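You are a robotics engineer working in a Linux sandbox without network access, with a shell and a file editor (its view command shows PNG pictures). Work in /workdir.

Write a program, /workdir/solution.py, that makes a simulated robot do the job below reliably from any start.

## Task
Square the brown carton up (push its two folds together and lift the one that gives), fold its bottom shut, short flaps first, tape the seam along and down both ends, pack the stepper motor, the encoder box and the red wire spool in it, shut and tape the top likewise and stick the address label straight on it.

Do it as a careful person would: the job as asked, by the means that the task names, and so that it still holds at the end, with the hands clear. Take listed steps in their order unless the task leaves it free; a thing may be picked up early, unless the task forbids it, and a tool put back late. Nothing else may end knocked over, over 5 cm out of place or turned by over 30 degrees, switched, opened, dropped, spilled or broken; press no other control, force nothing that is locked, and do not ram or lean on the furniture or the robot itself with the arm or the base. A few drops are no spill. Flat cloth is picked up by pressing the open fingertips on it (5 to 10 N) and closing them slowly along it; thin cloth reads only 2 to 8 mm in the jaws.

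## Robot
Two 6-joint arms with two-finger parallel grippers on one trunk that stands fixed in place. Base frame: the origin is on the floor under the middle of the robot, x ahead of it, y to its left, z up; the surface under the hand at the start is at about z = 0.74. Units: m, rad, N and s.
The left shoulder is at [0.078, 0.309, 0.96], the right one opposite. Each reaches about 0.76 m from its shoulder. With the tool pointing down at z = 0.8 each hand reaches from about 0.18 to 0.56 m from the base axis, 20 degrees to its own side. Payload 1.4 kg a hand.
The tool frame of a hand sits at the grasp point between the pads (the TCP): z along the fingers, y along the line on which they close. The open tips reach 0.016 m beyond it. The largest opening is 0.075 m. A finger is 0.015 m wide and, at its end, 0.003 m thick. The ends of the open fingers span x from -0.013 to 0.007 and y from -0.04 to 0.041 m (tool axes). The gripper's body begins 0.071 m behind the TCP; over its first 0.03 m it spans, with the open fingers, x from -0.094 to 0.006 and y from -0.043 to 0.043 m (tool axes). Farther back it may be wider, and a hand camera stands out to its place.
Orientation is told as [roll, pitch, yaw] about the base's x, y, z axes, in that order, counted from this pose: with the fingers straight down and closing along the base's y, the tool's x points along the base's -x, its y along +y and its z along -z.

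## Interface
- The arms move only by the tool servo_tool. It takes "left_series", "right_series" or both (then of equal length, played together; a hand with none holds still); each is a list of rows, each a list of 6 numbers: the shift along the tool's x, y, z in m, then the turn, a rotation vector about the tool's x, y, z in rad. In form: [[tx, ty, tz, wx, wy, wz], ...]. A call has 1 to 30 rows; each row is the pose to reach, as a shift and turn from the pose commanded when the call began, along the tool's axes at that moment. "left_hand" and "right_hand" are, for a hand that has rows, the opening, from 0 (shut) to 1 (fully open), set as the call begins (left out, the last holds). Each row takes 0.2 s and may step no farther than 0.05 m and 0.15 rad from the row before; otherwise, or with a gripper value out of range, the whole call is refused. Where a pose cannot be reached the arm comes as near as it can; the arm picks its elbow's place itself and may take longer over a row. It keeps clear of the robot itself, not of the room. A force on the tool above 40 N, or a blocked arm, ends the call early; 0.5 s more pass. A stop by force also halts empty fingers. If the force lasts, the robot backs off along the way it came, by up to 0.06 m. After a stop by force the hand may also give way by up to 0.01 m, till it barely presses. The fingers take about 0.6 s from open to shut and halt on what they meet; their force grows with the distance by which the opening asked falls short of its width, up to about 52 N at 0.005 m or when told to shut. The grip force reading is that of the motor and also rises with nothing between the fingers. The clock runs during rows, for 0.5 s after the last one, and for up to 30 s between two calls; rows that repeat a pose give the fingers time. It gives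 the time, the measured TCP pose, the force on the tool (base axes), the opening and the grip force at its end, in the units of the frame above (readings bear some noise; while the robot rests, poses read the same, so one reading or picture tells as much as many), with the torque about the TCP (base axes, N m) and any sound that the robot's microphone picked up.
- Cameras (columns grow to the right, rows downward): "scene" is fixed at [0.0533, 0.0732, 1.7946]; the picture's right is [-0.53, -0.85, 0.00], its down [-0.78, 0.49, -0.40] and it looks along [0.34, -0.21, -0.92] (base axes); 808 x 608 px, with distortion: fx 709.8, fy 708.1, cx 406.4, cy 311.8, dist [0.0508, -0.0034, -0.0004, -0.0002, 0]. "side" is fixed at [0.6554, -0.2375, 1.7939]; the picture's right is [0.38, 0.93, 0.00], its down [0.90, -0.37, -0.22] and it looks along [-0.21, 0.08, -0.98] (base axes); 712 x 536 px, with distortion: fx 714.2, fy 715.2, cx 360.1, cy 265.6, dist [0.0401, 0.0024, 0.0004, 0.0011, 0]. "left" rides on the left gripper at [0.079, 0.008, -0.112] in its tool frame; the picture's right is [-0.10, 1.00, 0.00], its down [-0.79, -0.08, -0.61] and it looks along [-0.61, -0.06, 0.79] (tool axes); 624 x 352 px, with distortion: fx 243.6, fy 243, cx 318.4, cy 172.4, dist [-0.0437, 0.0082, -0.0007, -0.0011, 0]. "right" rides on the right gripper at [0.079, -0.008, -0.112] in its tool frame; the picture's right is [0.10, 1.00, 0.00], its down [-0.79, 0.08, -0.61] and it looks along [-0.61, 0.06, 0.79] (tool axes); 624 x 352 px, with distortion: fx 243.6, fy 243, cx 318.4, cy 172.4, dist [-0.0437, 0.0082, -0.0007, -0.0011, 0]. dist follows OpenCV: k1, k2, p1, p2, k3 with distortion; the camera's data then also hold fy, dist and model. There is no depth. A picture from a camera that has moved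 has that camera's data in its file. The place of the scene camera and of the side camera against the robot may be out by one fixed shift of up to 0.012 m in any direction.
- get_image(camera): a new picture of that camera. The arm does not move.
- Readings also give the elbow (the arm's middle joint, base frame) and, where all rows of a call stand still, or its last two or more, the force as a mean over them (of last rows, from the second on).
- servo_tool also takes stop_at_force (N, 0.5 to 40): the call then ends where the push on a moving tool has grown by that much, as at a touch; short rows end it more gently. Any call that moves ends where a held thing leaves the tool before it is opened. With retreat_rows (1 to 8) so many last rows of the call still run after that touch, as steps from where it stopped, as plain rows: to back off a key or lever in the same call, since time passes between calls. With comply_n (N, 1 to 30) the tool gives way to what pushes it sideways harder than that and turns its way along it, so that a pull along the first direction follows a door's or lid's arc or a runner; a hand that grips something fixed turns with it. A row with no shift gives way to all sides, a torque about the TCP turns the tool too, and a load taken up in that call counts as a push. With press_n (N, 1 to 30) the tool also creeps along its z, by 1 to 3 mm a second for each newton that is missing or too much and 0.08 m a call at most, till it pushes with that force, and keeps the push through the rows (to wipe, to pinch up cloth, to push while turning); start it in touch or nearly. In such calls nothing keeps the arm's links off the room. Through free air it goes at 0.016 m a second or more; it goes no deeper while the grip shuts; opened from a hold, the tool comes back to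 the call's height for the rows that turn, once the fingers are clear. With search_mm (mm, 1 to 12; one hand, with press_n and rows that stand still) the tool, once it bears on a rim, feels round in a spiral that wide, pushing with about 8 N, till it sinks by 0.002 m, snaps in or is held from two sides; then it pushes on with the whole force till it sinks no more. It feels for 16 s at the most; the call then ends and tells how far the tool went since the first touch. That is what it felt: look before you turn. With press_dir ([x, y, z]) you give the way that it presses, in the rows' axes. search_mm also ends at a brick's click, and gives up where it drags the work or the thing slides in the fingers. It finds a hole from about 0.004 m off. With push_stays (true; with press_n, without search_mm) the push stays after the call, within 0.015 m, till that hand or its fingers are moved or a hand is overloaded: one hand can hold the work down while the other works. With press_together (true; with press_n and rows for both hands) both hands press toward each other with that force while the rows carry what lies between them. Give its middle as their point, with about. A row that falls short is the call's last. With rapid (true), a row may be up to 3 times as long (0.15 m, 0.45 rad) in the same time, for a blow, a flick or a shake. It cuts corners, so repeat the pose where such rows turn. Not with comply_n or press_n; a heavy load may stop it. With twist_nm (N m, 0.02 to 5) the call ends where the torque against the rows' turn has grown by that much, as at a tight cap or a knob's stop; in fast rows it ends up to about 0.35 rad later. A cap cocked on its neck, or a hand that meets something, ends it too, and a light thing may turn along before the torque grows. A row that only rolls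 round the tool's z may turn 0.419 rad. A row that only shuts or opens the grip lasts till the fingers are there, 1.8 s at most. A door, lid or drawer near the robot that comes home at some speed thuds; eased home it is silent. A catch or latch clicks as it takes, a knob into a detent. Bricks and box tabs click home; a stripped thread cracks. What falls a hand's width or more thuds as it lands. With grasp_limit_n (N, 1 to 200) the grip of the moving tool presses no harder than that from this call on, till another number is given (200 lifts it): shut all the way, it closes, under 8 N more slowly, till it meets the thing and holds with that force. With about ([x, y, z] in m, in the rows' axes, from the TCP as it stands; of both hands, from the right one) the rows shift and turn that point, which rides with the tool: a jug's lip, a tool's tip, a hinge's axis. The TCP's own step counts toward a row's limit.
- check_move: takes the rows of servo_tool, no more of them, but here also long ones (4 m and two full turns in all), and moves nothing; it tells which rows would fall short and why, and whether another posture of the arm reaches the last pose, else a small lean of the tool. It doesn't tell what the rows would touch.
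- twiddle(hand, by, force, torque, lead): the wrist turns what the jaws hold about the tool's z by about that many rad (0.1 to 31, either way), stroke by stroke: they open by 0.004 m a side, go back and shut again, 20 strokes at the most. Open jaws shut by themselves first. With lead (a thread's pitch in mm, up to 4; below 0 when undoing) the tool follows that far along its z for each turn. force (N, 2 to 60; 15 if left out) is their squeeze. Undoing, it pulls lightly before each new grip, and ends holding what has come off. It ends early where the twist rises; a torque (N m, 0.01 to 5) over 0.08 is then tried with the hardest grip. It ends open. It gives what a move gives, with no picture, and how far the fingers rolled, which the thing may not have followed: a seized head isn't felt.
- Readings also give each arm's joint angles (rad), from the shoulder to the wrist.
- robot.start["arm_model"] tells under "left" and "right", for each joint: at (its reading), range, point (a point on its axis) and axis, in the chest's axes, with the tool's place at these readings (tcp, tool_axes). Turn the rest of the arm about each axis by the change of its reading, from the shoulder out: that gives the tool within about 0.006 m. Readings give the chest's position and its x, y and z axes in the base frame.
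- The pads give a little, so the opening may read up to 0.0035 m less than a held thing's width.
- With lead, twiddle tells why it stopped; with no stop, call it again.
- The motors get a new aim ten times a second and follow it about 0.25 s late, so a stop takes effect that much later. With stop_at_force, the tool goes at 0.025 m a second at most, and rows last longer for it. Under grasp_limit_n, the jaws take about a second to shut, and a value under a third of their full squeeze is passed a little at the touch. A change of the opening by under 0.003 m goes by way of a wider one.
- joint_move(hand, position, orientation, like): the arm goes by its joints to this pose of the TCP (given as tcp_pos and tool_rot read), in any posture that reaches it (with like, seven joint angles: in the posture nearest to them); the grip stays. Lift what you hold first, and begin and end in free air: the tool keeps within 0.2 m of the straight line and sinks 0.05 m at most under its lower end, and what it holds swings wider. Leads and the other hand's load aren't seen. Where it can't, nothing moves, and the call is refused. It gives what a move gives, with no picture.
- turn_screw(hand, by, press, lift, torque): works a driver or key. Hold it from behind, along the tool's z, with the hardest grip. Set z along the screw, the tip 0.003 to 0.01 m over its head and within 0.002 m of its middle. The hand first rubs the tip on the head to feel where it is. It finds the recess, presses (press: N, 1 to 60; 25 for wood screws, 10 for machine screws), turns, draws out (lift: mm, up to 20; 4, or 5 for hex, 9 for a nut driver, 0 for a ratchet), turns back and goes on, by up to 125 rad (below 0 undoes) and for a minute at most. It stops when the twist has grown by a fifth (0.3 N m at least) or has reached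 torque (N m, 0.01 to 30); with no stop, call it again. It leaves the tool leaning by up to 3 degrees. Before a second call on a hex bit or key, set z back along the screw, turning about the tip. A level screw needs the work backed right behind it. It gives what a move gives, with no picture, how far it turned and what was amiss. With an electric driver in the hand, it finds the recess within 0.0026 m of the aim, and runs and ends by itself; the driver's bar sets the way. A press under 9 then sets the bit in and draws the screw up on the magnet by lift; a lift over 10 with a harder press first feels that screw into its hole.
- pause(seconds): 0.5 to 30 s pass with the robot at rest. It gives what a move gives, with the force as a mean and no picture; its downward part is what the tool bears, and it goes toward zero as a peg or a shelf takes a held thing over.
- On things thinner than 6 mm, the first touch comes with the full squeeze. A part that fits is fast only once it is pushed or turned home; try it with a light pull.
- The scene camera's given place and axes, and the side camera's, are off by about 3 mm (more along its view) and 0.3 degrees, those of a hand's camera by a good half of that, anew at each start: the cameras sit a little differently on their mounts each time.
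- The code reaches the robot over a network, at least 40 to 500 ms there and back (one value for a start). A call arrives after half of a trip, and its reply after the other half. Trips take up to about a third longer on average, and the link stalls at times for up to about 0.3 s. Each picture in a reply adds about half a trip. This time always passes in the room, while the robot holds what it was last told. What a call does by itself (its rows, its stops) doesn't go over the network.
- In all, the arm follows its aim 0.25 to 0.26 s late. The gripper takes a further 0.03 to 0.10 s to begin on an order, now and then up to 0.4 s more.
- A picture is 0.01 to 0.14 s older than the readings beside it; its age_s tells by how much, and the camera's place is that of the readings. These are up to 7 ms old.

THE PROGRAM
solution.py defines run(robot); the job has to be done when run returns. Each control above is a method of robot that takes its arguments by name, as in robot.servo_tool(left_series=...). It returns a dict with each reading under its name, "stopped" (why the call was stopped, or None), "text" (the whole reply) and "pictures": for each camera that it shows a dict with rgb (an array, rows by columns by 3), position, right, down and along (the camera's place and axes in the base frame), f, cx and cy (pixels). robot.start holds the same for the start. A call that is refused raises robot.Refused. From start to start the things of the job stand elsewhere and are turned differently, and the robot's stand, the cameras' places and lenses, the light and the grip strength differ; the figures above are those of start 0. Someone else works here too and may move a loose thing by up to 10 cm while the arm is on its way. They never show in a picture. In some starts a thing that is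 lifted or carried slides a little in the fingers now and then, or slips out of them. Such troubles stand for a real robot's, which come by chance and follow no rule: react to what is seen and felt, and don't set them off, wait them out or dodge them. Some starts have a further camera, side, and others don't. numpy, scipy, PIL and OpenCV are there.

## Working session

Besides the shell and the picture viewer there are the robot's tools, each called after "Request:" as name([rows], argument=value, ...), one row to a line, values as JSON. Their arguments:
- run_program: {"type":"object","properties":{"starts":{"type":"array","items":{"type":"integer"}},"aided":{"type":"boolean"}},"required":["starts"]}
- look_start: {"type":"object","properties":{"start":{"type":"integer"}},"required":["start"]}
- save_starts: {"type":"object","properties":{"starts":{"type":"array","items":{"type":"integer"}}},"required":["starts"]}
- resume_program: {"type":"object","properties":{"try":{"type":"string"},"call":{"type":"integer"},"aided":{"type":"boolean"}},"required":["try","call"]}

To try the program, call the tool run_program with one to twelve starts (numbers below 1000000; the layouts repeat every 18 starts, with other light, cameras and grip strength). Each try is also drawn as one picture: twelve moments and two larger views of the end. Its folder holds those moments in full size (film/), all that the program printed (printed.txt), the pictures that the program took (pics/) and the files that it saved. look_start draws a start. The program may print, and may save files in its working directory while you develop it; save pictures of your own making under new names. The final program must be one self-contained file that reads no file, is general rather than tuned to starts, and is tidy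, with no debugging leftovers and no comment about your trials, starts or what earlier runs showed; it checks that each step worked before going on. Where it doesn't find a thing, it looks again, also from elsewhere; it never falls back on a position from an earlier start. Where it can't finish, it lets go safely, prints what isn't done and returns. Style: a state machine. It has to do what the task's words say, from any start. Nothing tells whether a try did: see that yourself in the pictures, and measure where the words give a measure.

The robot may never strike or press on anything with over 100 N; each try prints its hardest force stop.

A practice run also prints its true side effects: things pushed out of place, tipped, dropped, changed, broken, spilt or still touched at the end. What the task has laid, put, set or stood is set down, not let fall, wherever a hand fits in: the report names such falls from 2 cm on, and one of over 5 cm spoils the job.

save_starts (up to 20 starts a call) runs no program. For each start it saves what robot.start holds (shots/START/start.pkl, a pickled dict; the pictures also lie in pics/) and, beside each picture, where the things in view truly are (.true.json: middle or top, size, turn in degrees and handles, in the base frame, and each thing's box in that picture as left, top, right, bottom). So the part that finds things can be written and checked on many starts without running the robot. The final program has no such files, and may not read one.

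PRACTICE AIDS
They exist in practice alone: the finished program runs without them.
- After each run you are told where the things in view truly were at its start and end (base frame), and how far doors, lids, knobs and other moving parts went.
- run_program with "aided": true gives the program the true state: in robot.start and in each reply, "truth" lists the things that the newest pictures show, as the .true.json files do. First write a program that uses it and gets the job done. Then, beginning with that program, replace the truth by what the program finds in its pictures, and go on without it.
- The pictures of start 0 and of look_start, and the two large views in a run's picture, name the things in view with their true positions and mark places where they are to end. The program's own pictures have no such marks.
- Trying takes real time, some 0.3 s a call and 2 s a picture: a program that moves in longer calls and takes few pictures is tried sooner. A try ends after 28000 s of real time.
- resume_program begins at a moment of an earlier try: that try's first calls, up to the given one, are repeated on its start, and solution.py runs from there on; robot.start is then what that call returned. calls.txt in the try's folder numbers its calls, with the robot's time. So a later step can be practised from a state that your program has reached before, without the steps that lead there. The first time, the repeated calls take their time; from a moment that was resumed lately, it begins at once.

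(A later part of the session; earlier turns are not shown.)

```bash
cd /workdir && sed -n 402,941p src/job.py
```

```text
    def align(self):
        """Slides the flat carton to its spot under two fingertips."""
        bot = self.bot
        self.sight(FLAT, SIDES, (0.3, 0.33))
        start = self.places[FLAT]
        step = self.flat_spot() - start
        step[2] = wrap(step[2])
        if (abs(step) < [0.03, 0.018, rad(6)]).all():
            return 'raise_fold'
        if min(self.wanted_room().flat[np.linalg.norm(MAP - self.places[name][:2], axis=-1).argmin()] for name in ITEMS) < 0.025:
            return 'make_room'
        step /= max(1, abs(step[2]) / rad(50))
        ways = {}
        for side in SIDES:
            spots = [V(*(start + t * step)[:2], TABLE + 0.009) + OUT[side] * 0.1 * level(math.pi / 2 + (t - 0.5) * step[2]) for t in np.linspace(0, 1, 5)]
            Rs = orientations(range(-120, 121, 15), (20, 30, 40, 50), (0,))
            Rs = Rs[Rs[:, 1, 2] * OUT[side] < -0.1]
            marks = np.min([self.limb(side, 0).rate(tip_at(p, Rs), self.obstacles(None, [FLAT]))[1] for p in spots], 0)
            ways[side] = [tip_at(p, Rs[np.argmax(marks - 0.1 * Rs[:, 1, 2] * OUT[side] - 0.3 * Rs[:, 2, 2])]) for p in spots]
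            self.note(side, describe(ways[side][0]), marks.max())
        self.both_to({s: shifted(ways[s][0], 0, 0, 0.03) for s in SIDES}, dict.fromkeys(SIDES, 0.0))
        bot.move({s: bot.arm[s].loaded(ways[s][0], -6 * EZ) for s in SIDES}, 0.08)
        ends = {s: (bot.pose(s) + ways[s][-1] - ways[s][0])[:3, 3] for s in SIDES}
        self.note('pressed')
        bot.move({s: [bot.arm[s].loaded(T, -6 * EZ) for T in ways[s][1:]] for s in SIDES}, 0.07)
        for _ in range(3):
            lack = {s: (ends[s] - bot.pose(s)[:3, 3]) * [1, 1, 0] for s in SIDES}
            self.note('dragged', *lack.values())
            if max(map(norm, lack.values())) > 0.006:
                bot.move({s: shifted(bot.aim(s), lack[s].clip(-0.02, 0.02)) for s in SIDES}, 0.07)
        bot.move({s: [bot.pose(s), shifted(bot.pose(s), 0, 0, 0.05)] for s in SIDES}, 0.12)
        self.places[FLAT] = start + step
        return 'align'

    def both_to(self, goals, openings):
        """Both hands to their poses, first the one whose goal is freer of the other arm."""
        def room(side):
            q = self.bot.arm[side].solve(goals[side])[0]
            return self.limb(side).clearance(q[None], self.obstacles(side)[-1:]).min()
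        order = sorted(SIDES, key=room, reverse=True)
        if room(order[0]) < 0.02:
            self.park(order[1])
        for side in order:
            self.travel(side, goals[side], openings[side])

    def backstop(self, F, reach, tilt):
        """The left fingertips, lying this far to the left of F and pointing at it."""
        tip = apply(F, [reach + .003 * math.cos(tilt), 0, .003 * math.sin(tilt)])
        return self.best('left', tip, [tilted(heading(-F[:3, 0]) + rad(turn), tilt, rad(roll)) for turn in (0, 12, 24, 36) for roll in (-90, 90)])

    def touch_table(self, poses):
        """Lowers the hands until their tips rest on the table; gives the poses at the heights felt."""
        bot = self.bot
        bot.settle({s: shifted(T, 0, 0, 0.025) for s, T in poses.items()})
        bot.move({s: shifted(bot.aim(s), 0, 0, -0.036) for s in poses}, 0.03, rest=1)
        rise = {s: tip_of(bot.pose(s))[2] - tip_of(T)[2] for s, T in poses.items()}
        if max(rise.values()) > 0.011:
            raise Trouble('a hand has come down on something')
        return {s: shifted(T, 0, 0, rise[s]) for s, T in poses.items()}

    def raise_fold(self):
        """Pushes the two folds together and lifts the right one, till the carton stands open."""
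        bot, F = self.bot, on_table(*self.places[FLAT])
        along, half, attempt = F[:3, 0], LONG + SHORT, self.visits['raise_fold'] - 1
        # The carton gives most easily when the left fingertip's edge meets the crease itself.
        tilts = ((35, 0), (28, -4), (42, 3))[attempt % 3]
        poses = {'left': self.backstop(F, half + 0.014, rad(tilts[0])),
                 'right': self.best('right', apply(F, [-half - 0.017, 0, 0]), [tilted(heading(along), rad(tilts[1]), rad(r)) for r in (90, -90)])}
        self.both_to({s: shifted(poses[s], 0, 0, 0.025) for s in SIDES}, dict.fromkeys(SIDES, 0.0))
        poses = self.touch_table(poses)
        self.note('down')
        poses['right'] = shifted(poses['right'], 0, 0, 0.002)
        bot.move({'right': poses['right']}, 0.06)
        bot.settle({'right': poses['right']})
        bot.move({'right': shifted(bot.aim('right'), 0.052 * along)}, 0.05, rest=1)
        self.note('touch', *[tip_of(bot.pose(s)) - tip_of(poses[s]) for s in SIDES])
        poses = {s: shifted(T, along * ((tip_of(bot.pose(s)) - tip_of(T)) @ along)) for s, T in poses.items()}

        def push(angle, force, lift=1.0):
            a, sink = rad(angle), np.interp(angle, (20, 90), (0, 0.025))
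            fold = shifted(poses['right'], 2 * SHORT * (1 - math.cos(a)) * along + (2 * SHORT - sink) * math.sin(a) * EZ)
            return {'left': bot.arm['left'].loaded(poses['left'], -force * along - 5 * EZ), 'right': bot.arm['right'].loaded(fold, force * along + lift * EZ)}

        def span():
            return norm(tip_of(bot.pose('left')) - tip_of(bot.pose('right')))
        self.both([push(0, 4, 0), push(0, 10, 0)], 0.05)
        flat = span()
        self.note('push', flat)
        if abs(flat - 2 * half) > 0.02:
            raise Trouble('the fingertips have missed the folds')
        for args in ((10, 10), (12, 15), (14, 20), (25, 14), (40, 10)):
            bot.move(push(*args), 0.06)
            self.note('push', *args, span())
        opened = span() < flat - 0.012
        self.both([push(a, f) for a, f in (((55, 4), (70, 3), (90, 2), (80, 0)) if opened else ((20, 6), (3, 3), (3, 0)))], 0.08)
        self.note('raised')
        self.both([{'left': poses['left'], 'right': push(45 * opened, 0)['right']},
                   {'left': shifted(poses['left'], 0.02 * along + 0.05 * EZ), 'right': shifted(push(30 * opened, 0)['right'], 0.05 * EZ - 0.015 * along)}], 0.1)
        self.note('free')
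        if not opened:
            return 'align'
        self.carton = Carton(LYING, False, np.r_[apply(F, [SHORT + 0.008, 0, 0])[:2], heading(along), np.zeros(5)]).leaning(rad(-64))
        del self.places[FLAT]
        return 'square_up'

    def both(self, steps, speed, **options):
        self.bot.move({side: [step[side] for step in steps] for side in steps[0]}, speed, **options)

    def square_up(self):
        """Folds the walls on past square, so that they spring back to square."""
        bot = self.bot
        self.examine([self.carton.leaning(rad(shear)) for shear in (-82, -64, -42, -10)], shear=0.2, folds=0.02)
        angle = 90 + deg(self.carton.numbers[3])
        if angle > 78 - 6 * self.visits['square_up']:
            return 'stand_up'
        F = on_table(*self.carton.leaning(0).numbers[:3])
        if angle < 13:
            self.places[FLAT], self.carton = self.carton.leaning(-math.pi / 2).numbers[:3], None
            return 'align'
        along, stop, lean, fork = F[:3, 0], self.backstop(F, LONG + 0.012, rad(54)), rad(23), 0.064

        def corner(degrees, tilt, right=0.0, up=0.0):
            """The open right hand astride the upper right edge: one finger pushes that on, the other bears on the upper wall."""
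            a = rad(degrees)
            edge = V(-LONG - BOARD - 2 * SHORT * math.cos(a) - right, 0, 2 * BOARD + 2 * SHORT * math.sin(a) + up)
            outer = edge + fork * math.sin(lean) * V(1 / math.tan(max(a, math.pi / 2 - lean)), 0, -1)
            R = Rz(heading(along) - math.pi / 2) @ Rx(lean) @ tilted(0, rad(tilt))
            return tip_at(apply(F, outer + fork / 2 * V(math.cos(lean), 0, math.sin(lean))), R)

        def press(degrees, push, down, right=0.0):
            return bot.arm['right'].loaded(corner(degrees, tilt, right), push * along - down * EZ)
        tilt = max((15, 25, 35), key=lambda t: min(self.limb('right').rate([corner(a, t) for a in (angle, 90, 115)], TRUNK)[1].min(), 0.9))
        self.both_to({'left': shifted(stop, 0, 0, 0.025), 'right': corner(angle, tilt, 0.02, 0.05)}, {'left': 0.0, 'right': fork})
        stop = self.touch_table({'left': stop})['left']
        bot.move({'right': [corner(angle, tilt, 0.016, 0.004), corner(angle, tilt)]}, 0.1)
        F = shifted(F, 0.01 * along)
        bot.move({'right': [press(a, 2, np.interp(a, (45, 90), (0, 4))) for a in np.linspace(angle, 92, 7)]}, 0.08, rest=1)
        self.note('bear', (bot.pose('right') - corner(92, tilt))[:3, 3])
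        if bot.pose('right')[2, 3] < corner(92, tilt)[2, 3] - 0.007:
            raise Trouble('the carton has slipped from under the hand')
        bot.move({'left': stop})
        bot.move({'right': [press(100, 2, 6), press(107, 1, 10)]}, 0.08, rest=1)
        self.note('bear', (bot.pose('right') - corner(107, tilt))[:3, 3])
        bot.move({'left': [shifted(stop, 0.03 * along + 0.015 * EZ), shifted(stop, 0.08 * along + 0.08 * EZ)]}, 0.15)
        self.travel('left', tip_at(tip_of(stop) + 0.13 * along + 0.17 * EZ, tilted(rad(-40), rad(45))))
        # From here on it is enough to press down: the lower wall slides away to the right.
        bot.move({'right': [press(118, 0, 10, 0.02), press(137, 0, 10, 0.065)]}, 0.06, rest=2)
        self.note('bear', (bot.pose('right') - corner(135, tilt, 0.06))[:3, 3])
        bot.move({'right': [press(130, 0, 3, 0.055), press(115, 0, 3, 0.03), press(100, 0, 2, 0.005), corner(88, tilt), corner(86, tilt, 0.015, 0.06)]}, 0.08)
        self.note('free')
        self.carton = self.carton.changed(place=[*F[:2, 3], heading(along)], shear=0)
        return 'square_up'

    def end_grasp(self, side, path, offset, spins):
        """The poses in which a hand's closed tips best bear on its end of the carton along the path, and their mark."""
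        out, askew = OUT[side] * EX, Rz(heading(path[4][:3, 0]))
        slants = [(rad(slant), V(0, math.cos(a), math.sin(a))) for slant in (15, 25, 35, 45) for a in np.radians(range(0, 360, 15))]
        Rs = np.array([axes_zy(d * math.sin(s) - out * math.cos(s), np.cross(out, d)) @ Rz(rad(roll)) for s, d in slants for roll in range(0, 360, 20)])
        ways = np.array([tip_at(apply(T, (LONG + BOARD + 0.004) * out + offset), askew @ Rs @ Rz(-OUT[side] * spin)) for T, spin in zip(path, spins)])
        limb, boxes = self.limb(side, 0), self.obstacles(None, [CARTON])
        q, mark = limb.rate(ways[0], boxes + self.carton.boxes())
        for poses in [shifted(ways[k], 0.035 * path[k][:3, :3] @ out) for k in (0, -1)] + list(ways[1:]):
            ok = mark > -0.3
            mark[ok] = np.minimum(mark[ok], limb.rate(poses[ok], boxes, False)[1])
        best = np.argmax(np.minimum(mark, 0.7) - Rs[:, :, 2] @ out - 0.02 * ((q - self.bot.angles(side)) ** 2).sum(1))
        return ways[:, best], mark[best]

    def carry(self, stance, place):
        """Takes the carton by its ends between both hands and brings it to this stance and place.

        To tip it over, they take it on the near side, so that its weight turns it, and they spin along.
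        As long as no flap holds it square, they bear somewhat askew, so that their squeeze squares it."""
        bot, start, shear, shares = self.bot, self.carton, self.carton.numbers[3], np.r_[np.linspace(0, 1, 9), 1]
        steps = [start._replace(stance=start.stance + t * (stance - start.stance)).changed(place=start.numbers[:3] + t * (place - start.numbers[:3]), shear=0)
                 for t in shares]
        tipped = stance != start.stance
        offset = tipped * (V(0, -0.002, 0.03) if start.stance == LYING else V(0, -0.032, 0.008))
        askew = start.slack() * math.copysign(0.008 + 0.02 * abs(shear), rad(6) - shear)
        path = [shifted(step.pose(), 0, 0, 0.012 * (tipped and 0 < k < 9)) for k, step in enumerate(steps)]
        ways, marks = zip(*(self.end_grasp(side, path, offset + OUT[side] * askew * EY, (stance - start.stance) * shares) for side in SIDES))
        self.note('carry', *['%s %.2f' % (describe(w[0]), m) for w, m in zip(ways, marks)])
        if min(marks) < -0.1:
            raise Trouble('the hands have no room to take the carton')

        def hold(k, off, force=0.0, shift=0.0):
            line = unit(tip_of(ways[0][k]) - tip_of(ways[1][k]))
            return {s: bot.arm[s].loaded(shifted(way[k], off * OUT[s] * path[k][:3, 0] + shift), force * (0.1 * tipped * EZ - OUT[s] * line))
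                    for s, way in zip(SIDES, ways)}
        clear = 0.028 + 0.04 * abs(shear)
        self.both_to(hold(0, clear), dict.fromkeys(SIDES, 0.0))
        bot.settle(hold(0, clear))
        self.both([hold(0, 0), hold(0, -0.003, 5)], 0.04)
        self.note('squeezed')
        self.both([hold(k, -0.003, 5) for k in range(1, 9)], 0.12)
        lack = np.mean([(way[8] - bot.pose(s))[:3, 3] for s, way in zip(SIDES, ways)], 0)
        self.note('carried', lack)
        shift = lack.clip(-0.015, 0.015) - 0.005 * tipped * EZ
        self.both([hold(-1, -0.003, 5, shift), hold(-1, 0, 0, shift), hold(-1, 0.03, 0, shift)], 0.05)
        self.carton = steps[-1]
        self.note('released')

    def bring(self, yaw):
        """Slides the standing carton to the work spot and squares it, unless it stands so; tells whether it had to."""
        spot = self.work_spot(yaw)
        astray = (abs(self.carton.numbers[:4] - [*spot, 0]) > [0.02, 0.03, rad(6), rad(6 if self.carton.slack() else 90)]).any()
        if astray:
            self.carry(STANDING, spot)
        return astray

    def stand_up(self):
        """Turns the carton so that its open end is up."""
        if self.doubts:
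            self.examine(self.doubts, shear=0.1)
            self.doubts = []
        if self.carton.stance == STANDING:
            return 'flare' if self.carton.sealed else 'fold_short'
        self.doubts = [self.carton] + [self.carton._replace(stance=stance).changed(place=self.work_spot()) for stance in (LYING, STANDING)]
        self.carry(self.carton.stance + math.pi / 2, self.work_spot())
        return 'stand_up'

    def on_short_flap(self, side, face, folds, tilts):
        """A hand's closed tips on the outer (1) or inner (-1) face of the short flap on its side, at these folds."""
        bearing = heading(-self.carton.hinge(END[side], 0)[:3, 0])
        strokes = [[tip_at(apply(self.carton.hinge(END[side], rad(fold)), [0.005 * face, 0, 0.055]), tilted(bearing + OUT[side] * rad(turn), rad(tilt)))
                    for fold, tilt in zip(folds, tilts)] for turn in (15, 5, 25, -5, 35)]
        marks = [min(self.limb(side, 0).rate([shifted(way[0], 0, 0, 0.05 * (face < 0))] + way, TRUNK)[1].min(), 0.7) for way in strokes]
        self.note(side, describe(strokes[np.argmax(marks)][0]), max(marks))
        return strokes[np.argmax(marks)]

    def fold_short(self):
        """Folds both short flaps far down into the carton, so that they stay well inclined."""
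        bot = self.bot
        self.examine()
        if self.bring(90):
< truncated lines 236-286 >
...lf.on_lid(.02, .025, .006, 11)]}, 0.1, rest=1)
        self.note('flat')
        self.carton = self.carton.changed(folds=np.radians([90, 0, 90, 90]))
        return 'fold_far'

    def fold_far(self):
        """The right fingers reach over the far flap's edge and draw it down, while the left ones hold the near flap."""
        bot, angles, stations = self.bot, (0, 20, 40, 60, 80, 90), []
        self.examine(sides=['right'])
        if self.carton.numbers[7] < rad(78) or abs(apply(inv(self.carton.rim()), tip_of(bot.pose('left')))[1] - 0.03) > 0.03:
            raise Trouble('the near flap is not held flat')
        Rs = Rz(self.carton.numbers[2]) @ orientations(range(-110, -49, 10), (50, 55, 60), (-20, 0, 20))
        for a in angles:
            H = self.carton.hinge(FAR_SIDE, rad(a))
            dip = np.minimum(np.arctan2(-Rs[:, :, 2] @ H[:3, 2], Rs[:, :, 2] @ H[:3, 0]) % (2 * math.pi), math.pi / 2)
            tips = np.stack([.007 * np.sin(dip) + .022 * np.cos(dip), 0 * dip - .045, FLAP + .007 * np.cos(dip) - .022 * np.sin(dip)], -1)
            stations.append((tip_at(apply(H, tips), Rs), self.obstacles('right', [CARTON]) + self.carton.changed(folds=np.radians([90, a, 90, 90])).boxes()))
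        way, mark = self.limb('right', 0).chain(stations)
        self.note('far', describe(way[0]), describe(way[-1]), mark)
        self.travel('right', shifted(way[0], 0, 0, 0.03), 0.0)
        bot.move({'right': [way[0]] + [bot.arm['right'].loaded(T, force * (T[:3, 0] if a < 70 else -EZ), (0, 0, -0.005))
                                       for T, a, force in zip(way, angles, (7, 7, 6, 6, 7, 10))]}, 0.07, rest=1)
        self.note('far flat')
        bot.move({'left': [self.on_lid(.02, .025, .006), self.on_lid(.04, .04, .08)]}, 0.1)
        bot.move({'right': way[:2:-1] + [shifted(way[3], 0, 0, 0.04)]}, 0.12)
        self.note('free')
        self.carton = self.carton.changed(folds=np.radians([87, 52, 87, 52]))
        return 'turn'

    def turn(self):
        """Turns the carton so that the tape gun can be led along its seam."""
        self.examine([self.carton.changed(folds=np.radians(folds)) for folds in (90, (87, 52, 87, 52))] if self.carton is not self.examined else None)
        return 'turn' if self.bring(86 + 100 * self.work_spot()[0]) else 'take_gun'

    def at_gun(self, poses):
        """The number of the first of these poses that the right hand can come down to."""
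        marks = np.min([self.limb('right', OPEN).rate(shifted(np.array(poses), 0, 0, z), TRUNK)[1] for z in (0, 0.06)], 0)
        self.note('gun ()', marks.max(), np.argmax(np.minimum(marks, 0.3) - 0.004 * np.arange(len(marks))))
        return np.argmax(np.minimum(marks, 0.3) - 0.004 * np.arange(len(marks)))

    def take_gun(self):
        """The hand comes at the handle as nearly square as it can reach; the gun turns to suit it as the jaws shut."""
        self.sight(GUN, ['right'], (0.27, 0.3))
        T = on_table(*self.places[GUN]) @ GUN_GRASP
        poses = [frame(T[:3, 3], Rz(rad(turn)) @ T[:3, :3]) for turn in sorted(range(-24, 27, 2), key=abs)]
        self.take('right', GUN, poses[self.at_gun(poses)], GUN_GRASP)
        return 'tape'

    def tape(self):
        """Rolls tape up the right end, along the seam and down the left end, and cuts it; the left hand holds the carton."""
        bot, grasp = self.bot, self.bot.holding['right'].grasp
        end, low = LONG + RIDE, -0.055
        # What the touches show of the roller's reading, and what the aim has to add for the friction in the arm.
        zero, trim = np.zeros(3), np.zeros(3)

        def aim(x, z, lean, fx=0, fz=0):
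            T = gun_at(S, V(x, 0, z) + zero + trim, lean) @ grasp
            return bot.arm['right'].loaded(T, np.array([GUN_WEIGHT * EZ, S[:3, :3] @ V(fx, 0, fz)]), apply(inv(grasp), [GUN_CENTRE, ROLLER]))

        def roll(free, *points, speed=0.05, rest=0):
            """Through these points; along the free axes the roller is then steered back to its way."""
            bot.move({'right': [aim(*point) for point in points]}, speed, rest=rest)
            place = apply(inv(S) @ bot.pose('right') @ inv(grasp), ROLLER) - zero
            trim[:] = np.clip(trim + 0.5 * (V(points[-1][0], 0, points[-1][1]) - place), -0.025, 0.025) * [axis in free for axis in 'xyz']
            self.roller_note(S, place, points[-1])
            return place
        self.examine([self.carton], ['left'])
        S = self.carton.rim()
        self.travel('right', aim(-end - 0.05, low + 0.01, 86), speed=0.16)
        roll('yz', (-end - 0.03, low, 86), speed=0.08)
        self.travel('left', self.on_lid(.01, 0, .08, turn=0), OPEN)
        bot.move({'left': [self.on_lid(.01, 0, .035, turn=0), self.on_lid(.01, 0, .012, 8, turn=0)]}, 0.1)
        bot.move({'left': self.on_lid(.01, 0, .008, 14, turn=0)}, 0.1, grips={'left': 0.045}, rest=1)
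        self.note('held')
        if abs(apply(inv(S), tip_of(bot.pose('left')))[2]) > 0.02:
            raise Trouble('the flaps do not lie flat')
        bot.heard = ''
        zero[0] = roll('yz', (-end + 0.005, low, 86), (-end + 0.005, low, 86, 5), rest=2)[0] + end
        roll('yz', (-end, -0.035, 86, 5))
        roll('yz', (-end, -0.012, 86, 5))
        for z in np.arange(-0.004, 0.03, 0.005):
            x = roll('yz' if z < 0 else 'y', (-end, z, 86, 4 if z < 0 else 3))[0]
            if x > -LONG:
                break
        roll('y', (max(x, -0.095), RIDE, 84, 1, -3), (-0.08, RIDE, 82, 0, -6))
        zero[2] = roll('xy', (-0.07, RIDE, 80, 0, -10))[2] - RIDE
        hold = self.beside_seam(S, grasp)
        bot.move({'left': [self.on_lid(.01, 0, .01, turn=0), self.on_lid(.05, -.02, .03, turn=0)]}, 0.15)
        bot.swing({'left': [bot.arm['left'].solve(shifted(hold, 0, 0, 0.02))[0]]}, grips={'left': 0.0})
        bot.move({'left': [hold, bot.arm['left'].loaded(hold, -14 * EZ)]}, 0.1)
        self.note('beside')
        for x, lean in ((-0.02, 75), (0.02, 66), (0.06, 55), (0.09, 46)):
            roll('xy', (x, RIDE, lean, 0, -9))
        roll('xy', (0.1, RIDE, 42, 0, -4))
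        for step in range(8):
            z = roll('xy', (0.108 + 0.004 * step, RIDE - 0.002 * step, 36, 0, -2.5), speed=0.04)[2]
            if z < 0:
                break
        trim[0] = 0
        for z in np.linspace(min(z, -0.012), low, 4):
            roll('yz', (end, z, 28, -6), speed=0.04)
        laid, bot.heard = bot.heard, ''
        for lean in (42, 52, 62, 72, 82):
            roll('yz', (end, low + 0.003, lean, -3), speed=0.08)
            if 'snap' in bot.heard:
                break
        self.note('taped', laid.count('rip'), laid.count('snap'), bot.heard.count('snap'))
        roll('', (0.17, -0.045, 50), (0.17, 0.08, 60), (-0.1, 0.08, 80), (-0.2, 0.06, 80), speed=0.15)
        bot.move({'left': [hold, shifted(hold, 0, 0, 0.04)]})
        return 'return_gun'

    def beside_seam(self, S, grasp):
        """A pose of the left fingertips on the far flap that leaves the gun and its arm their way."""
        way = [gun_at(S, V(x, 0, z), lean) @ grasp for x, z, lean in (
            (-.06, RIDE, 80), (.02, RIDE, 66), (.1, RIDE, 44), (.125, 0, 40), (.125, -.055, 40), (.135, -.05, 70))]
        postures = self.bot.arm['right'].solve(np.array(way))[0]
        boxes = [self.limb('right').body(q) for q in postures] + self.obstacles(None, [CARTON]) + self.carton.changed(folds=math.pi / 2).boxes()
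        Rs = orientations(range(-150, -40, 10), range(40, 76, 7), range(-120, 121, 15))
        limb, poses = self.limb('left', 0), np.concatenate([tip_at(apply(S, [x, -.059, .0045]), Rs) for x in (.06, .085)])
        q, mark = limb.rate(poses, boxes)
        # The robot keeps its arms well apart by itself, and would cut the stroke short for that.
        apart = limb.clearance(q, [Limb(self.bot.arm['right']).body(posture) for posture in postures]).min(1)
        best = np.argmax(np.minimum(mark, 0.6) + 20 * np.minimum(apart, 0.095) - 0.02 * ((q - self.bot.angles('left')) ** 2).sum(1))
        self.note('beside', describe(poses[best]), mark[best], apart[best], self.bot.arm['right'].solve(np.array(way))[1].min())
        return poses[best]

    def return_gun(self):
        self.lay_gun()
        return 'check_seam'

    def check_seam(self):
        self.examine([self.carton.changed(folds=math.pi / 2), self.carton])
        if min(self.carton.numbers[5::2]) < rad(78):
            return 'turn'
        self.carton = self.carton.changed(folds=math.pi / 2)
        if self.carton.sealed:
            return 'take_label'
        self.carton = Carton(UPENDED, True, np.r_[self.carton.numbers[:3], np.zeros(5)])
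        return 'stand_up'

    def lay_gun(self):
        goals = [on_table(*self.gun_home + [0, 0, rad(turn)]) for turn in sorted(range(-24, 27, 2), key=abs)]
        self.put('right', goals[self.at_gun([goal @ self.bot.holding['right'].grasp for goal in goals])])

    def flare(self):
        """Bends the short flaps outward, so that a hand has room to reach in."""
        bot = self.bot
        self.examine()
        if self.bring(90):
            return 'flare'
        folds = 40, 10, -20, -45, -70, -90
        ways = {s: self.on_short_flap(s, -1, folds, (32, 32, 32, 32, 28, 24)) for s in SIDES}
        self.both_to({s: shifted(ways[s][0], 0, 0, 0.05) for s in SIDES}, dict.fromkeys(SIDES, 0.0))
        bot.move({s: [bot.arm[s].loaded(T, np.interp(-fold, (0, 45), (0, 3.5)) * self.carton.hinge(END[s], rad(fold))[:3, 0])
                      for T, fold in zip(ways[s], folds)] for s in SIDES}, 0.1, rest=2)
        self.note('flared')
        bot.move({s: ways[s][-2:1:-1] + [shifted(ways[s][1], 0, 0, 0.045)] for s in SIDES}, 0.13)
        self.carton = self.carton.changed(folds=FLARED)
        self.examine(folds=0.25)
        return 'pack' if max(self.carton.numbers[4::2]) < rad(-22) else 'flare'

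    def pack(self):
        """Puts the next item in; one that lies badly for that is first set nearer."""
        waiting = [name for name in ITEMS if name not in self.packed]
        if not waiting:
            return 'fold_short'
        self.examine()
        if self.bring(90):
            return 'pack'
        name = waiting[0]
        if self.shift(name, self.slots(name), 0.7 - 0.35 * self.visits[name]):
            floor = self.carton.floor()
            self.packed[name] = inv(floor) @ on_table(*self.places.pop(name), floor[2, 3] - TABLE)
        else:
            self.visits[name] += 1
            self.set_aside(name)
        return 'pack'

    def take_label(self):
        """Pinches the end of the label that stands out of the feeder, and draws it off."""
        bot = self.bot
        self.park('right')
        self.sight(LABEL, ['left'], (0.2, 0.24))
        L = on_table(*self.places[LABEL])
        poses = np.array([frame([.046, 0, .075], tilted(math.pi + rad(turn), rad(tilt), rad(roll)))
                          for turn in (0, -12, 12, -24, 24, -36, 36) for tilt in (75, 70, 65) for roll in (90, -90)])
        limb, boxes = self.limb('left', 0.03), self.obstacles(None, [LABEL])
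        marks = np.min([limb.rate(shifted(L @ poses, back * L[:3, 0]), boxes, False)[1] for back in (0, 0.04)], 0)
        grasp = poses[np.argmax(np.minimum(marks, 0.6) - 0.006 * np.arange(len(poses)))]
        T = L @ grasp
        self.note('label', describe(T), describe(grasp), marks.max())
        self.travel('left', shifted(T, 0.04 * L[:3, 0]), 0.03)
        bot.settle({'left': shifted(T, 0.04 * L[:3, 0])})
        bot.move({'left': shifted(bot.aim('left'), -0.04 * L[:3, 0])}, 0.06)
        bot.settle({'left': T})
        bot.grip({'left': 0}, 5)
        self.note('pinched')
        bot.move({'left': [shifted(bot.aim('left'), back * L[:3, 0] + up * EZ) for back, up in ((0.01, 0.02), (0.03, 0.08))]}, 0.05)
        bot.holding['left'] = Held(LABEL, grasp)
        return 'stick_label'

    def stick_label(self):
        """Lays the label lengthwise beside the seam; the right fingertips pin it and rub it down."""
        bot, grasp = self.bot, self.bot.holding['left'].grasp
        S = self.carton.rim() @ frame([0, 0, BOARD])
        R = Ry(rad(-17)) @ grasp[:3, :3]
        spots = [S @ frame([0.025, y, 0]) for y in (-0.04, 0.04)]
        ways = [[spot @ frame([x, 0, z], R) for x, z in ((.03, .07), (.035, .035), (.046, .014))] for spot in spots]
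        marks = [self.limb('left', 0).rate(way, self.obstacles(None, [LABEL]))[1].min() for way in ways]
        spot, way = spots[np.argmax(marks)], ways[np.argmax(marks)]
        self.note('lay', describe(way[-1]), *marks)
        self.travel('left', way[0], speed=0.14)
        bot.settle({'left': way[0]})
        self.label_note()
        boxes = self.obstacles() + [self.limb('left').body(bot.arm['left'].solve(way[-1])[0])]
        Rs = orientations(range(0, 151, 15), (20, 35, 50), (0,))
        marks = np.min([self.limb('right', 0).rate(tip_at(apply(spot, [x, 0, 0.003]), Rs), obstacles)[1]
                        for x, obstacles in ((-0.025, boxes), (0.045, boxes[:-1]))], 0)
        R = Rs[np.argmax(np.minimum(marks, 0.7) - 0.3 * Rs[:, 2, 2])]
        self.note('rub', describe(frame(R=R)), marks.max())

        def tips(x, y, z=0.0, force=0.0):
            return bot.arm['right'].loaded(tip_at(apply(spot, [x, y, z + 0.003]), R), -force * EZ)
        self.travel('right', tips(-0.06, 0, 0.05), 0.0)
        bot.move({'left': [shifted(T, bot.lag('left')) for T in way[1:]]}, 0.04, rest=1)
        self.label_note()
        bot.move({'right': [tips(-0.025, 0, 0.025), tips(-0.025, 0), tips(-0.025, 0, force=6)]}, 0.08, rest=1)
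        self.label_note()
        del bot.holding['left']
        bot.grip({'left': 0.012})
        bot.move({'left': [shifted(bot.aim('left'), back * S[:3, 0] + up * EZ) for back, up in ((0.04, 0), (0.07, 0.06))]}, 0.06)
        self.label_note()
        self.park('left')
        for y in (0, -0.018, 0.018):
            bot.move({'right': [tips(-0.035, y, force=4), tips(0.045, y, force=4), tips(0.045, y, 0.015), tips(-0.035, y, 0.015)]}, 0.08)
            self.label_note()
        bot.move({'right': tips(-0.035, 0, 0.06)})
        return 'tidy'

    def tidy(self):
        """Turns the tape gun back to how it lay, and takes the hands away."""
        self.sight(GUN, ['right'], (0.27, 0.3))
        off = self.places[GUN] - self.gun_home
        if norm(off[:2]) > 0.025 or abs(wrap(off[2])) > rad(14):
            self.shift(GUN, Goals(on_table(*self.gun_home)[None], V(1), self.obstacles(None, [GUN])))
            return 'tidy'
        self.park(*SIDES)

    def best(self, side, tip, Rs, opening=0.0):
        """Of the poses with these tool axes and the fingertips there, the first that suits the arm well."""
        poses = tip_at(tip, np.array(Rs))
        marks = self.limb(side, opening).rate(poses, self.obstacles(None, [FLAT, CARTON]))[1]
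        best = np.argmax(np.minimum(marks, 0.6) - 0.02 * np.arange(len(marks)))
        self.note('best', describe(poses[best]), marks[best])
        return poses[best]
```

```bash
cd /workdir && cat src/carton.py src/bot.py
```

```text
STANDING, LYING, UPENDED = 0, -math.pi / 2, -math.pi
# The walls and their flaps, by number.
END, FAR_SIDE = {'left': 0, 'right': 2}, 1


class Carton(namedtuple('Carton', 'stance sealed numbers')):
    """The opened carton. Its x runs along its length and its z to the end that is worked on; the other end may be sealed.

    The stance is its turn about x; the numbers are x, y, yaw, shear and the folds of the four flaps at that end."""

    def changed(self, **values):
        numbers = self.numbers.copy()
        for name, value in values.items():
            numbers[{'place': slice(0, 3), 'shear': 3, 'folds': slice(4, 8)}[name]] = value
        return self._replace(numbers=numbers)

    def slack(self):
        """Whether nothing keeps it square yet."""
        return not self.sealed and self.numbers[4] < 0.5

    def leaning(self, shear):
        """The lying carton at another shear, with its lower wall where it is."""
        shift = SHORT * (math.sin(shear) - math.sin(self.numbers[3])) * level(self.numbers[2])
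        return self.changed(place=self.numbers[:3] + shift, shear=shear)

    def walls(self):
        """The middle of each wall's inner face, with x pointing out."""
        shear = self.numbers[3]
        across = SHORT * level(math.pi / 2 + shear)
        return [frame(LONG * EX, Rz(shear)), frame(-across, Rz(-math.pi / 2)), frame(-LONG * EX, Rz(math.pi + shear)), frame(across, Rz(math.pi / 2))]

    def panels(self):
        """Walls and flaps in the carton's own frame."""
        panels = []
        for k, wall in enumerate(self.walls()):
            width = LONG if k % 2 else SHORT
            panels.append((wall @ frame([BOARD / 2, 0, 0]), V(BOARD / 2, width, WALL / 2)))
            for end, fold in ((1, self.numbers[4 + k]), (-1, self.sealed * math.pi / 2)):
                hinge = wall @ frame([0, 0, end * WALL / 2], Ry(-end * fold))
                panels.append((hinge @ frame([BOARD / 2, 0, end * FLAP / 2]), V(BOARD / 2, width - .002, FLAP / 2)))
        return panels

    def grounded(self, T):
        """The pose, raised or lowered until the carton rests on the table."""
        low = min((T @ P)[2, 3] - np.abs((T @ P)[2, :3]) @ half for P, half in self.panels())
        return shifted(T, 0, 0, TABLE - low)

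    def pose(self):
        return self.grounded(on_table(*self.numbers[:3]) @ frame(R=Rx(self.stance)))

    def rim(self):
        return self.pose() @ frame([0, 0, WALL / 2])

    def floor(self):
        return self.pose() @ frame([0, 0, BOARD - WALL / 2])

    def hinge(self, k, fold):
        """A flap's frame at its hinge: z runs up the flap and x out of its outer face."""
        return self.pose() @ self.walls()[k] @ frame([0, 0, WALL / 2], Ry(-fold))

    def boxes(self):
        T = self.pose()
        return [box(T @ P, *half) for P, half in self.panels()]

    def model(self, spread):
        return Model(lambda numbers: solids(self._replace(numbers=numbers).boxes()), like_card, self.numbers, spread)


FLAWS = 13


class Trouble(Exception):
    """A step did not come off."""


class Bot:
    """Absolute, true poses on top of the relative servo_tool rows: readings and aims are corrected for the arms' flaws."""

    def __init__(self, robot):
        self.robot, self.now = robot, robot.start
        self.arm = {s: Arm(robot.start, s) for s in SIDES}
        self.flaws = {s: np.zeros(FLAWS) for s in SIDES}
        self.sent = {s: self.reading(s) for s in SIDES}
        self.heard, self.holding, self.adrift = '', {}, set()

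    def reading(self, side):
        R = Rotation.from_euler('xyz', self.now[side + '_tool_rot']).as_matrix() @ R_DOWN
        return frame(self.now[side + '_tcp_pos'], R)

    def read_angles(self, side):
        return self.arm[side].angles(self.now[side + '_joint angles'])

    def offset(self, side, q):
        return self.arm[side].slips(q) @ self.flaws[side]

    def angles(self, side):
        q = self.read_angles(side)
        return q + self.offset(side, q)

    def pose(self, side):
        return self.arm[side].pose(self.angles(side))

    def aim(self, side):
        q = self.arm[side].solve(self.sent[side])[0]
        return self.arm[side].pose(q + self.offset(side, q))

    def lag(self, side):
        return self.aim(side)[:3, 3] - self.pose(side)[:3, 3]

    def opening(self, side):
        return self.now[side + '_finger_gap']

    @staticmethod
    def fill(rows, legs, step, turn):
        """Adds to each hand's rows as many as the longest leg needs."""
        count = max(1, math.ceil(max(max(d / step, a / turn) for d, a in (gap(*leg) for leg in legs.values())) - 1e-6))
        for side, (A, B) in legs.items():
            rows[side] += [between(A, B, (i + 1) / count) for i in range(count)]

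    def play(self, paths, jolts, grips=None, rest=0, **options):
        """Runs through the joint angles, one set a row; a hand whose path is shorter waits at its end.

        A touch on something hard can jolt a hand enough to stop it; so many times the move then goes gently on."""
        count, goals = max(map(len, paths.values())) + rest, {}
        for side, path in paths.items():
            q = true = np.array(path)[np.minimum(np.arange(count), len(path) - 1)]
            for _ in range(3):
                q = true - self.offset(side, q)
            goals[side] = self.arm[side].pose(self.arm[side].within(q))
        done, before, stopped = 0, dict(self.sent), None
        while done < count:
            # A stop drops the aims of both hands, so a hand that was only holding still gets its aim back.
            goals.update({s: [before[s]] * count for s in SIDES if s not in goals and self.sent[s] is not before[s]})
            rows, passed = {s: [self.sent[s]] for s in goals}, []
            while len(passed) < 30 and done < count:
                self.fill(rows, {s: (rows[s][-1], goals[s][done]) for s in goals}, 0.008 if stopped and not passed else 0.048, 0.145)
                passed += [done] * (len(rows[side]) - len(passed) - 2) + [done + 1]
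                done += 1
            stopped = self.send({s: poses[1:31] for s, poses in rows.items()}, grips or {}, options)
            if not stopped:
                done = passed[:30][-1]
                continue
            where = re.search(r'row (\d+) \((\w+) hand\): (the held thing left|the force on the tool)', stopped)
            jolts -= 1
            if not where or (jolts < 0 if 'force' in where[3] else where[2] in self.holding or jolts < -4):
                raise Trouble('a move ended early: %s' % stopped)
            done = ([0, 0] + passed)[int(where[1])]

    def send(self, rows, grips, options):
        """One call with these poses; tells why it ended early, if it did."""
        args = dict(options)
        for side, poses in rows.items():
            steps = [inv(self.sent[side]) @ T for T in poses]
            args[side + '_series'] = [[float(x) for x in (*D[:3, 3], *rotvec(D[:3, :3]))] for D in steps]
            if side in grips:
                args[side + '_hand'] = float(np.clip(grips[side] / OPEN, 0, 1))
        try:
            self.now = self.robot.servo_tool(**args)
        except self.robot.Refused as why:
            raise Trouble('a move was refused: %s' % why)
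        self.heard += ''.join(line for line in self.now['text'].split('\n') if line.startswith('heard'))
        stopped, short = self.now['stopped'], re.search(r'out of reach\D*(\d+)', self.now['text'])
        if stopped:
            self.sent, self.adrift = {s: self.reading(s) for s in SIDES}, set()
        else:
            self.sent.update({s: poses[int(short[1]) - 1 if short else -1] for s, poses in rows.items()})
            self.adrift |= set(rows if short else ())
        return stopped or short and 'out of reach'

    def retune(self):
        """After a row has fallen short the aim is only roughly known; a move by the joints, in free air, sets it anew."""
        for side in sorted(self.adrift):
            T, now = self.reading(side), self.now
            try:
                self.now = self.robot.joint_move(hand=side, position=now[side + '_tcp_pos'], orientation=now[side + '_tool_rot'], like=now[side + '_joint angles'])
            except self.robot.Refused:
                continue
            self.sent[side] = T
            self.adrift.remove(side)

    def move(self, ways, speed=0.15, **options):
        """Straight lines through the way points; two hands pass theirs at the same time."""
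        ways = {s: [w] if np.ndim(w) == 2 else list(w) for s, w in ways.items()}
        rows = {s: [self.aim(s)] for s in ways}
        for k in range(max(len(w) for w in ways.values())):
            self.fill(rows, {s: (rows[s][-1], w[min(k, len(w) - 1)]) for s, w in ways.items()}, 0.2 * speed, min(0.13, 0.9 * speed))
        self.play({s: self.arm[s].solve(np.array(r[1:]))[0] for s, r in rows.items()}, 2, **options)

    def swing(self, ways, speed=0.22, **options):
        """Evenly in the joints through the given sets of angles."""
        paths = {}
        for side, stops in ways.items():
            arm = self.arm[side]
            stops = [arm.solve(self.aim(side))[0]] + list(stops)
            fine = np.concatenate([np.linspace(a, b, 2 + int(80 * np.abs(b - a).max()))[1:] for a, b in zip(stops, stops[1:])])
            last, paths[side] = self.aim(side), []
            for q, following in zip(fine, arm.pose(fine[1:])):
                d, a = gap(last, following)
                if d > 0.2 * speed or a > 0.135:
                    last = arm.pose(q)
                    paths[side].append(q)
            paths[side].append(fine[-1])
        self.play(paths, 0, **options)

    def grip(self, grips, rows=4, **options):
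        self.move({s: self.aim(s) for s in grips}, grips=grips, rest=rows - 1, **options)

    def settle(self, goals, speed=0.1):
        """Takes up what the soft arms lack of these poses."""
        self.move({s: shifted(self.aim(s), T[:3, 3] - self.pose(s)[:3, 3]) for s, T in goals.items()}, speed)
```

```bash
cd /workdir && sed -n 632,692p src/job.py && cat src/dev.py && sed -n 1,248p src/see.py | grep -n "def \|^class " 
```

```text
    def fold_short(self):
        """Folds both short flaps far down into the carton, so that they stay well inclined."""
        bot = self.bot
        self.examine()
        if self.bring(90):
            return 'fold_short'
        self.carton = self.carton.changed(shear=0)
        folds = np.linspace(*((-75, 140) if self.carton.sealed else (-35, 160)), 9)
        ways = {s: self.on_short_flap(s, 1, folds, np.interp(folds, (0, 90, 135), (60, 44, 29))) for s in SIDES}
        self.both_to({s: ways[s][0] for s in SIDES}, dict.fromkeys(SIDES, 0.0))
        bot.settle({s: ways[s][0] for s in SIDES})
        bot.move({s: ways[s][1:] for s in SIDES}, 0.1, rest=2)
        self.note('short')
        bot.move({s: ways[s][-3:3:-1] + [shifted(ways[s][np.argmin(abs(folds))], 0, 0, 0.03)] for s in SIDES}, 0.13)
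        folded = self.carton = self.carton.changed(folds=np.radians([70, 0, 70, 0]))
        self.examine()
        if (abs(self.carton.numbers - folded.numbers)[:4] < [0.025, 0.025, rad(12), rad(8)]).all():
            return 'fold_long'
        self.carton = self.carton.changed(folds=0)
        return 'fold_short'

    def on_lid(self, x, y, z, force=0.0, tilt=46, turn=10):
        """The left fingertips over the carton's rim, pressing down with this force."""
        S = self.carton.rim()
        return self.bot.arm['left'].loaded(tip_at(apply(S, [x, y, z]), S[:3, :3] @ tilted(math.pi + rad(turn), rad(tilt))), -force * EZ)

    def fold_long(self):
        """Pins the short flaps down, folds the near flap over them and then the far one."""
        bot = self.bot
        self.examine()
        if self.bring(89):
            return 'fold_long'
        S = self.carton.rim()

        def pin(side, roll, opening, y, force=0.0, out=0.0, up=0.0):
            """A finger's edge across the rim at one end; rolled, the other finger closes on the near flap."""
            R = S[:3, :3] @ tilted(math.pi * (side == 'left') + OUT[side] * rad(8), rad(62), -OUT[side] * rad(roll))
            edge = V(0.007, OUT[side] * (opening / 2 + 0.005), -0.009)
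            return bot.arm[side].loaded(frame(apply(S, [OUT[side] * (LONG + 0.003 + out), y, up]) - R @ edge, R), -force * EZ, edge)

        def pins(**where):
            return {'left': pin('left', 0, 0, -0.035, **where), 'right': pin('right', 15, OPEN, 0.03, **where)}
        self.note('pins', *[describe(T) + '%.2f' % bot.arm[s].solve(T)[1] for s, T in pins().items()], describe(pin('right', 90, .04, .02)) + '%.2f' % bot.arm['right'].solve(pin('right', 90, .04, .02, 12))[1], bot.arm['left'].solve(self.on_lid(.02, .025, .006, 13))[1])
        self.both_to(pins(out=0.05, up=0.035), {'left': 0.0, 'right': OPEN})
        self.both([pins(up=0.025), pins(), pins(force=12)], 0.08, rest=1)
        self.note('pinned')
        for roll, opening, y in ((45, OPEN, .03), (70, .065, .025), (85, .05, .02), (90, .04, .02)):
            bot.move({'right': pin('right', roll, opening, y, 12)}, 0.1, grips={'right': opening}, rest=1)
        self.note('claw')
        bot.move({'left': [pins()['left'], pins(out=0.01, up=0.07)['left'], self.on_lid(.06, .02, .07), self.on_lid(.02, .025, .05)]}, 0.15)
        bot.move({'left': [self.on_lid(.02, .025, .028), self.on_lid(.02, .025, .028, 6)]}, 0.1, rest=1)
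        self.note('left on')
        bot.move({'right': pin('right', 90, .065, .02, 2)}, 0.1, grips={'right': .065}, rest=1)
        bot.move({'right': [pin('right', 90, .065, .02, out=out, up=up) for out, up in ((0.008, 0.012), (0.03, 0.028), (0.08, 0.045))]}, 0.06)
        self.note('out')
        bot.move({'left': [self.on_lid(.02, .025, .006, 6), self.on_lid(.02, .025, .006, 11)]}, 0.1, rest=1)
        self.note('flat')
        self.carton = self.carton.changed(folds=np.radians([90, 0, 90, 90]))
        return 'fold_far'

    def fold_far(self):


import os, sys, time, pickle, glob, traceback
np.set_printoptions(precision=3, suppress=True, linewidth=220)
FROM = None
try: START = int(os.getcwd().split('start')[-1])
except ValueError: START = -1
say = print
if START >= 0:
    LOG = open('log.txt', 'w', buffering=1)
    def print(*a, **k): say(*a, file=LOG, **k)
class Rec:
    def __init__(self, robot):
        self.r = robot; self.start = robot.start; self.Refused = robot.Refused; self.n = 0; self.truth = {}; self.pics = []; self.saves = []; self.log = {}; self.bot = None
        self.take(robot.start)
    def take(self, r):
        self.fresh = {x['name'].replace('brown carton ', ''): x for x in r.get('truth') or []}
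        self.truth.update(self.fresh)
    def __getattr__(self, k):
        f = getattr(self.r, k)
        def g(**kw):
            r = f(**kw); self.n += 1; self.take(r)
            self.log[self.n] = dict(now={a: v for a, v in (self.bot.now if k == 'get_image' else r).items() if a not in ('pictures', 'truth')}, truth=dict(self.truth), fresh=list(self.fresh), flaws={s: o.copy() for s, o in self.bot.flaws.items()})
            if k == 'get_image': self.pics.append((self.n, kw['camera'], getattr(self.bot, 'tag', '')))
            if r.get('stopped'): print('#%d STOPPED %s' % (self.n, r['stopped'][8:62]))
            for line in r.get('text', '').split('\n'):
                if 'out of reach' in line or 'would meet' in line or ('heard' in line and 'rip' not in line): print('#%d NOTE %s' % (self.n, line[:160]))
            return r
        return g
    def save(self):
        pickle.dump(dict(log=self.log, start=self.start0, pictures=self.pictures, pics=self.pics, saves=self.saves), open('state.pkl', 'wb'))
LAST = ['']
def cs(b):
    s = cs0(b); same = s == LAST[0]; LAST[0] = s
    return '=' if same else s
def cs0(b):
    T = b.robot.fresh; s = ''
    c = T.get('brown carton')
    if c: s += 'C%s y%d t%d ' % (ints(1e3 * V(*c['centre'])), c['yaw'], c['tilt'])
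    for n in sorted(T):
        if 'now' in T[n] and (n == 'right wall' or 'wall' not in n) and (abs(T[n]['now']) > 2 or 'wall' in n): s += ''.join(w[0] for w in n.split())[:2] + ':%d ' % T[n]['now']
    return s
def ints(v): return ','.join('%d' % round(x) for x in v)
def show(b, tag='', sides=SIDES, truth=True):
    s = '#%d %s' % (b.robot.n, tag)
    for side in sides:
        if abs(b.pose(side)[1, 3]) < .48 or b.pose(side)[2, 3] < .96: s += ' |%s %s lag %s F %s' % (side[0], ints(1e3 * tip_of(b.pose(side))), ints(b.lag(side) * 1e3), ints(b.now[side + '_force']))
    print(s + (' |' + cs(b) if truth else ''))
def describe(T):
    z = T[:3, 2]; y = heading(z); t = math.acos(-z[2]); r = rotvec(tilted(y, t).T @ T[:3, :3])[2]
    return '(%d %d %d)' % (deg(y), deg(t), deg(r))
def true_flat(T):
    bw, lw = T['back wall'], T['left wall']; u = unit((np.array(bw['pivot']) - lw['pivot']) * [1, 1, 0]); C = np.array(bw['pivot']) - .19 * u
    return V(C[0], C[1], heading(-u))
def true_box(T):
    """carton frame: x right wall -> left wall, y front -> back, z bottom -> top"""
    f = np.array(T['brown carton']['centre']); B = np.array(T['right wall']['pivot']); z = -unit(T['right wall']['axis'])
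    k = np.array(T['back wall']['centre'])
    x = unit(np.array(T['left wall']['pivot']) - T['back wall']['pivot']); x = unit(x - z * (z @ x))
    return frame((f + k) / 2, np.column_stack([x, np.cross(z, x), z]))
def layout(n):
    import json
    T = {}
    for f in glob.glob('/workdir/shots/*/pics/*.true.json'):
        if int(f.split('/')[3]) % 18 == n % 18: T.update({t['name']: t for t in json.load(open(f))['things']})
    return T
X0 = [.22, .17, .22, .22, .32, .32, .27, .27, .37, .22, .27, .17, .27, .32, .22, .32, .27, .22]
GY = [-.561, -.511, -.561, -.511, -.511, -.561, -.561, -.611, -.511, -.511, -.511, -.561, -.661, -.611, -.611, -.611, -.561, -.661]
def true_pose(t): return on_table(*t['centre'][:2], rad(t['yaw']))
def plain(v): return ('NT', type(v).__name__, *v) if hasattr(v, '_fields') else [plain(x) for x in v] if isinstance(v, list) else v
def unplain(v): return globals()[v[1]](*v[2:]) if isinstance(v, tuple) and v[:1] == ('NT',) else [unplain(x) for x in v] if isinstance(v, list) else v
def harness(robot, cls, main):
    rec = Rec(robot); t0 = time.time(); now = robot.start
    if FROM:
        old = pickle.load(open(glob.glob('/workdir/runs/%03d_start%d/state.pkl' % (FROM[0], START))[0], 'rb'))
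        rec.start = dict(old['start'], pictures=old['pictures']); rec.n = FROM[1]; rec.saves = [s for s in old['saves'] if s[0] <= FROM[1]]
        rec.truth = dict(old['log'][FROM[1]]['truth']); rec.take(now)
    rec.start0 = {k: v for k, v in rec.start.items() if k != 'pictures'}; rec.pictures = rec.start['pictures']
    job = cls(rec); rec.bot = b = job.bot
    def mark(tag):
        rec.saves.append((rec.n, tag, pickle.dumps(({k: plain(v) for k, v in job.__dict__.items() if k not in ('bot', 'eyes', 'mark')}, (b.flaws, {k: tuple(v) for k, v in b.holding.items()}), b.sent, b.now if 'pictures' not in b.now else {k: v for k, v in b.now.items() if k != 'pictures'}, job.eyes.errors, job.eyes.doubt, job.eyes.cast))))
        print('== #%d t=%.0f %s' % (rec.n, b.now['t'], tag)); rec.save()
    job.mark = mark
    if FROM:
        s = [s for s in rec.saves if s[0] == FROM[1]][0]; d, (b.flaws, b.holding), b.sent, b.now, job.eyes.errors, job.eyes.doubt, job.eyes.cast = pickle.loads(s[2]); job.__dict__.update({k: unplain(v) for k, v in d.items()}); rec.saves = [x for x in rec.saves if x[0] < FROM[1]]; b.holding = {k: Held(*v) for k, v in b.holding.items()}
    try: main(job)
    except Exception: print(''.join(l for l in traceback.format_exc().splitlines(True)[-9:] if '^^' not in l and '~~' not in l)); say('FAILED')
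    finally: mark('end'); print('real %.0f s, sim %.0f' % (time.time() - t0, b.now['t']))
def true_places(b):
    T = dict(layout(START)); T.update(b.robot.truth); x0, gy = X0[START % 18], GY[START % 18]; pl = lambda n, d=0: V(*T[n]['centre'][:2], rad(T[n]['yaw'] + d))
    o = {GUN: pl('red tape gun') if 'red tape gun' in T else V(x0 + .224, gy, rad(10)), LABEL: pl('address label', -90), **{n: pl(n) for n in ITEMS}}
    try:
        o[FLAT] = true_flat(T); B = true_box(T); x = B[:3, 0] * np.sign(B[1, 0]); o[CARTON] = V(B[0, 3], B[1, 3], heading(x))
    except Exception: pass
    return o
PER = {FLAT: 180, ENCODER: 180, MOTOR: 90, SPOOL: 1, CARTON: 180}
def perr(n, p, t): return '%d,%d,%d' % (*((p[:2] - t[:2]) * 1e3).round(), round(deg(wrap(p[2] - t[2], rad(PER.get(n, 360))))))
class Dev(Job):
    P = {}; TROUBLES = 3; troubles = 0
    def recover(self): self.troubles += 1; self.note('RECOVER'); Job.recover(self)
    def note(self, *a): show(self.bot, ' '.join('%.3f' % x if isinstance(x, float) else ints(1e3 * x) if isinstance(x, np.ndarray) else str(x) for x in a))
    def trace(self, name, fit):
        t = true_places(self.bot).get(name)
        print('#%d fit %s share %.2f err %s %s%s' % (self.bot.robot.n, name, fit.share, perr(name, fit.numbers, t) if t is not None else '-', np.degrees(fit.numbers[3:]).round().astype(int) if len(fit.numbers) > 3 else '', cs(self.bot) if name == CARTON else ''))
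    def roller_note(self, S, place, point):
        b = self.bot; g = b.robot.fresh.get('red tape gun'); G = b.pose('right') @ inv(b.holding['right'].grasp)
        print('#%d roll aim %s lean %d at %s F %s%s %s|%s' % (b.robot.n, ints(1e3 * V(*point[:2])), point[2], ints(1e3 * place), ints(S[:3, :3].T @ b.now['right_force']),
              ' err %s' % ints(1e3 * S[:3, :3].T @ (g['centre'] - apply(G, [0, 0, .029]))) if g else '', ' '.join(w for w in ('rip', 'snap') if any(w in l for l in b.now['text'].split('\n') if l.startswith('heard'))), cs(b)))
    def label_note(self):
        t = self.bot.robot.fresh.get('address label'); self.note('label', {k: v for k, v in t.items() if k not in ('box', 'name', 'size')} if t else '')
    def drive(self, state, until=None, most=60):
        state = state or self.state
        for _ in range(most):
            self.state = state; self.mark(state)
            if state == until or state is None: return
            self.bot.tag = state; state = self.step(state)
            if self.troubles > self.TROUBLES: print('TOO MUCH TROUBLE'); return
            if self.state == 'survey' and self.places:
                T = true_places(self.bot); print(' '.join('%s:%s' % (n[:3], perr(n, p, T[n])) for n, p in self.places.items() if n in T))
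7:def edges(*half):
11:def solid(T, *half):
16:def solids(boxes):
20:def drum(T, radius, half):
26:def own_hand(opening):
33:def sample(image, uv):
38:class View:
41:    def __init__(self, camera, picture, angles=None):
53:    def balance(self, cast):
60:    def project(self, points):
64:    def pull(self, points, normals):
70:    def hull(self, points):
79:    def mask(self, parts):
86:    def hide(self, parts, margin=3):
89:    def hide_balls(self, centres, radii):
94:    def outline(self, parts, spacing=5):
117:    def borders(self, places, likeness, reach):
134:class Eyes:
142:    def __init__(self, bot):
150:    def slot(self, camera):
153:    def shoot(self, camera):
171:    def place(self, view, errors):
179:    def fit(self, views, models, reaches=(24, 16, 10, 6, 4)):
223:    def learn(self, fit):
230:    def balance(self, views, card):
240:    def vantage(self, side, target, Rs, distance):
```

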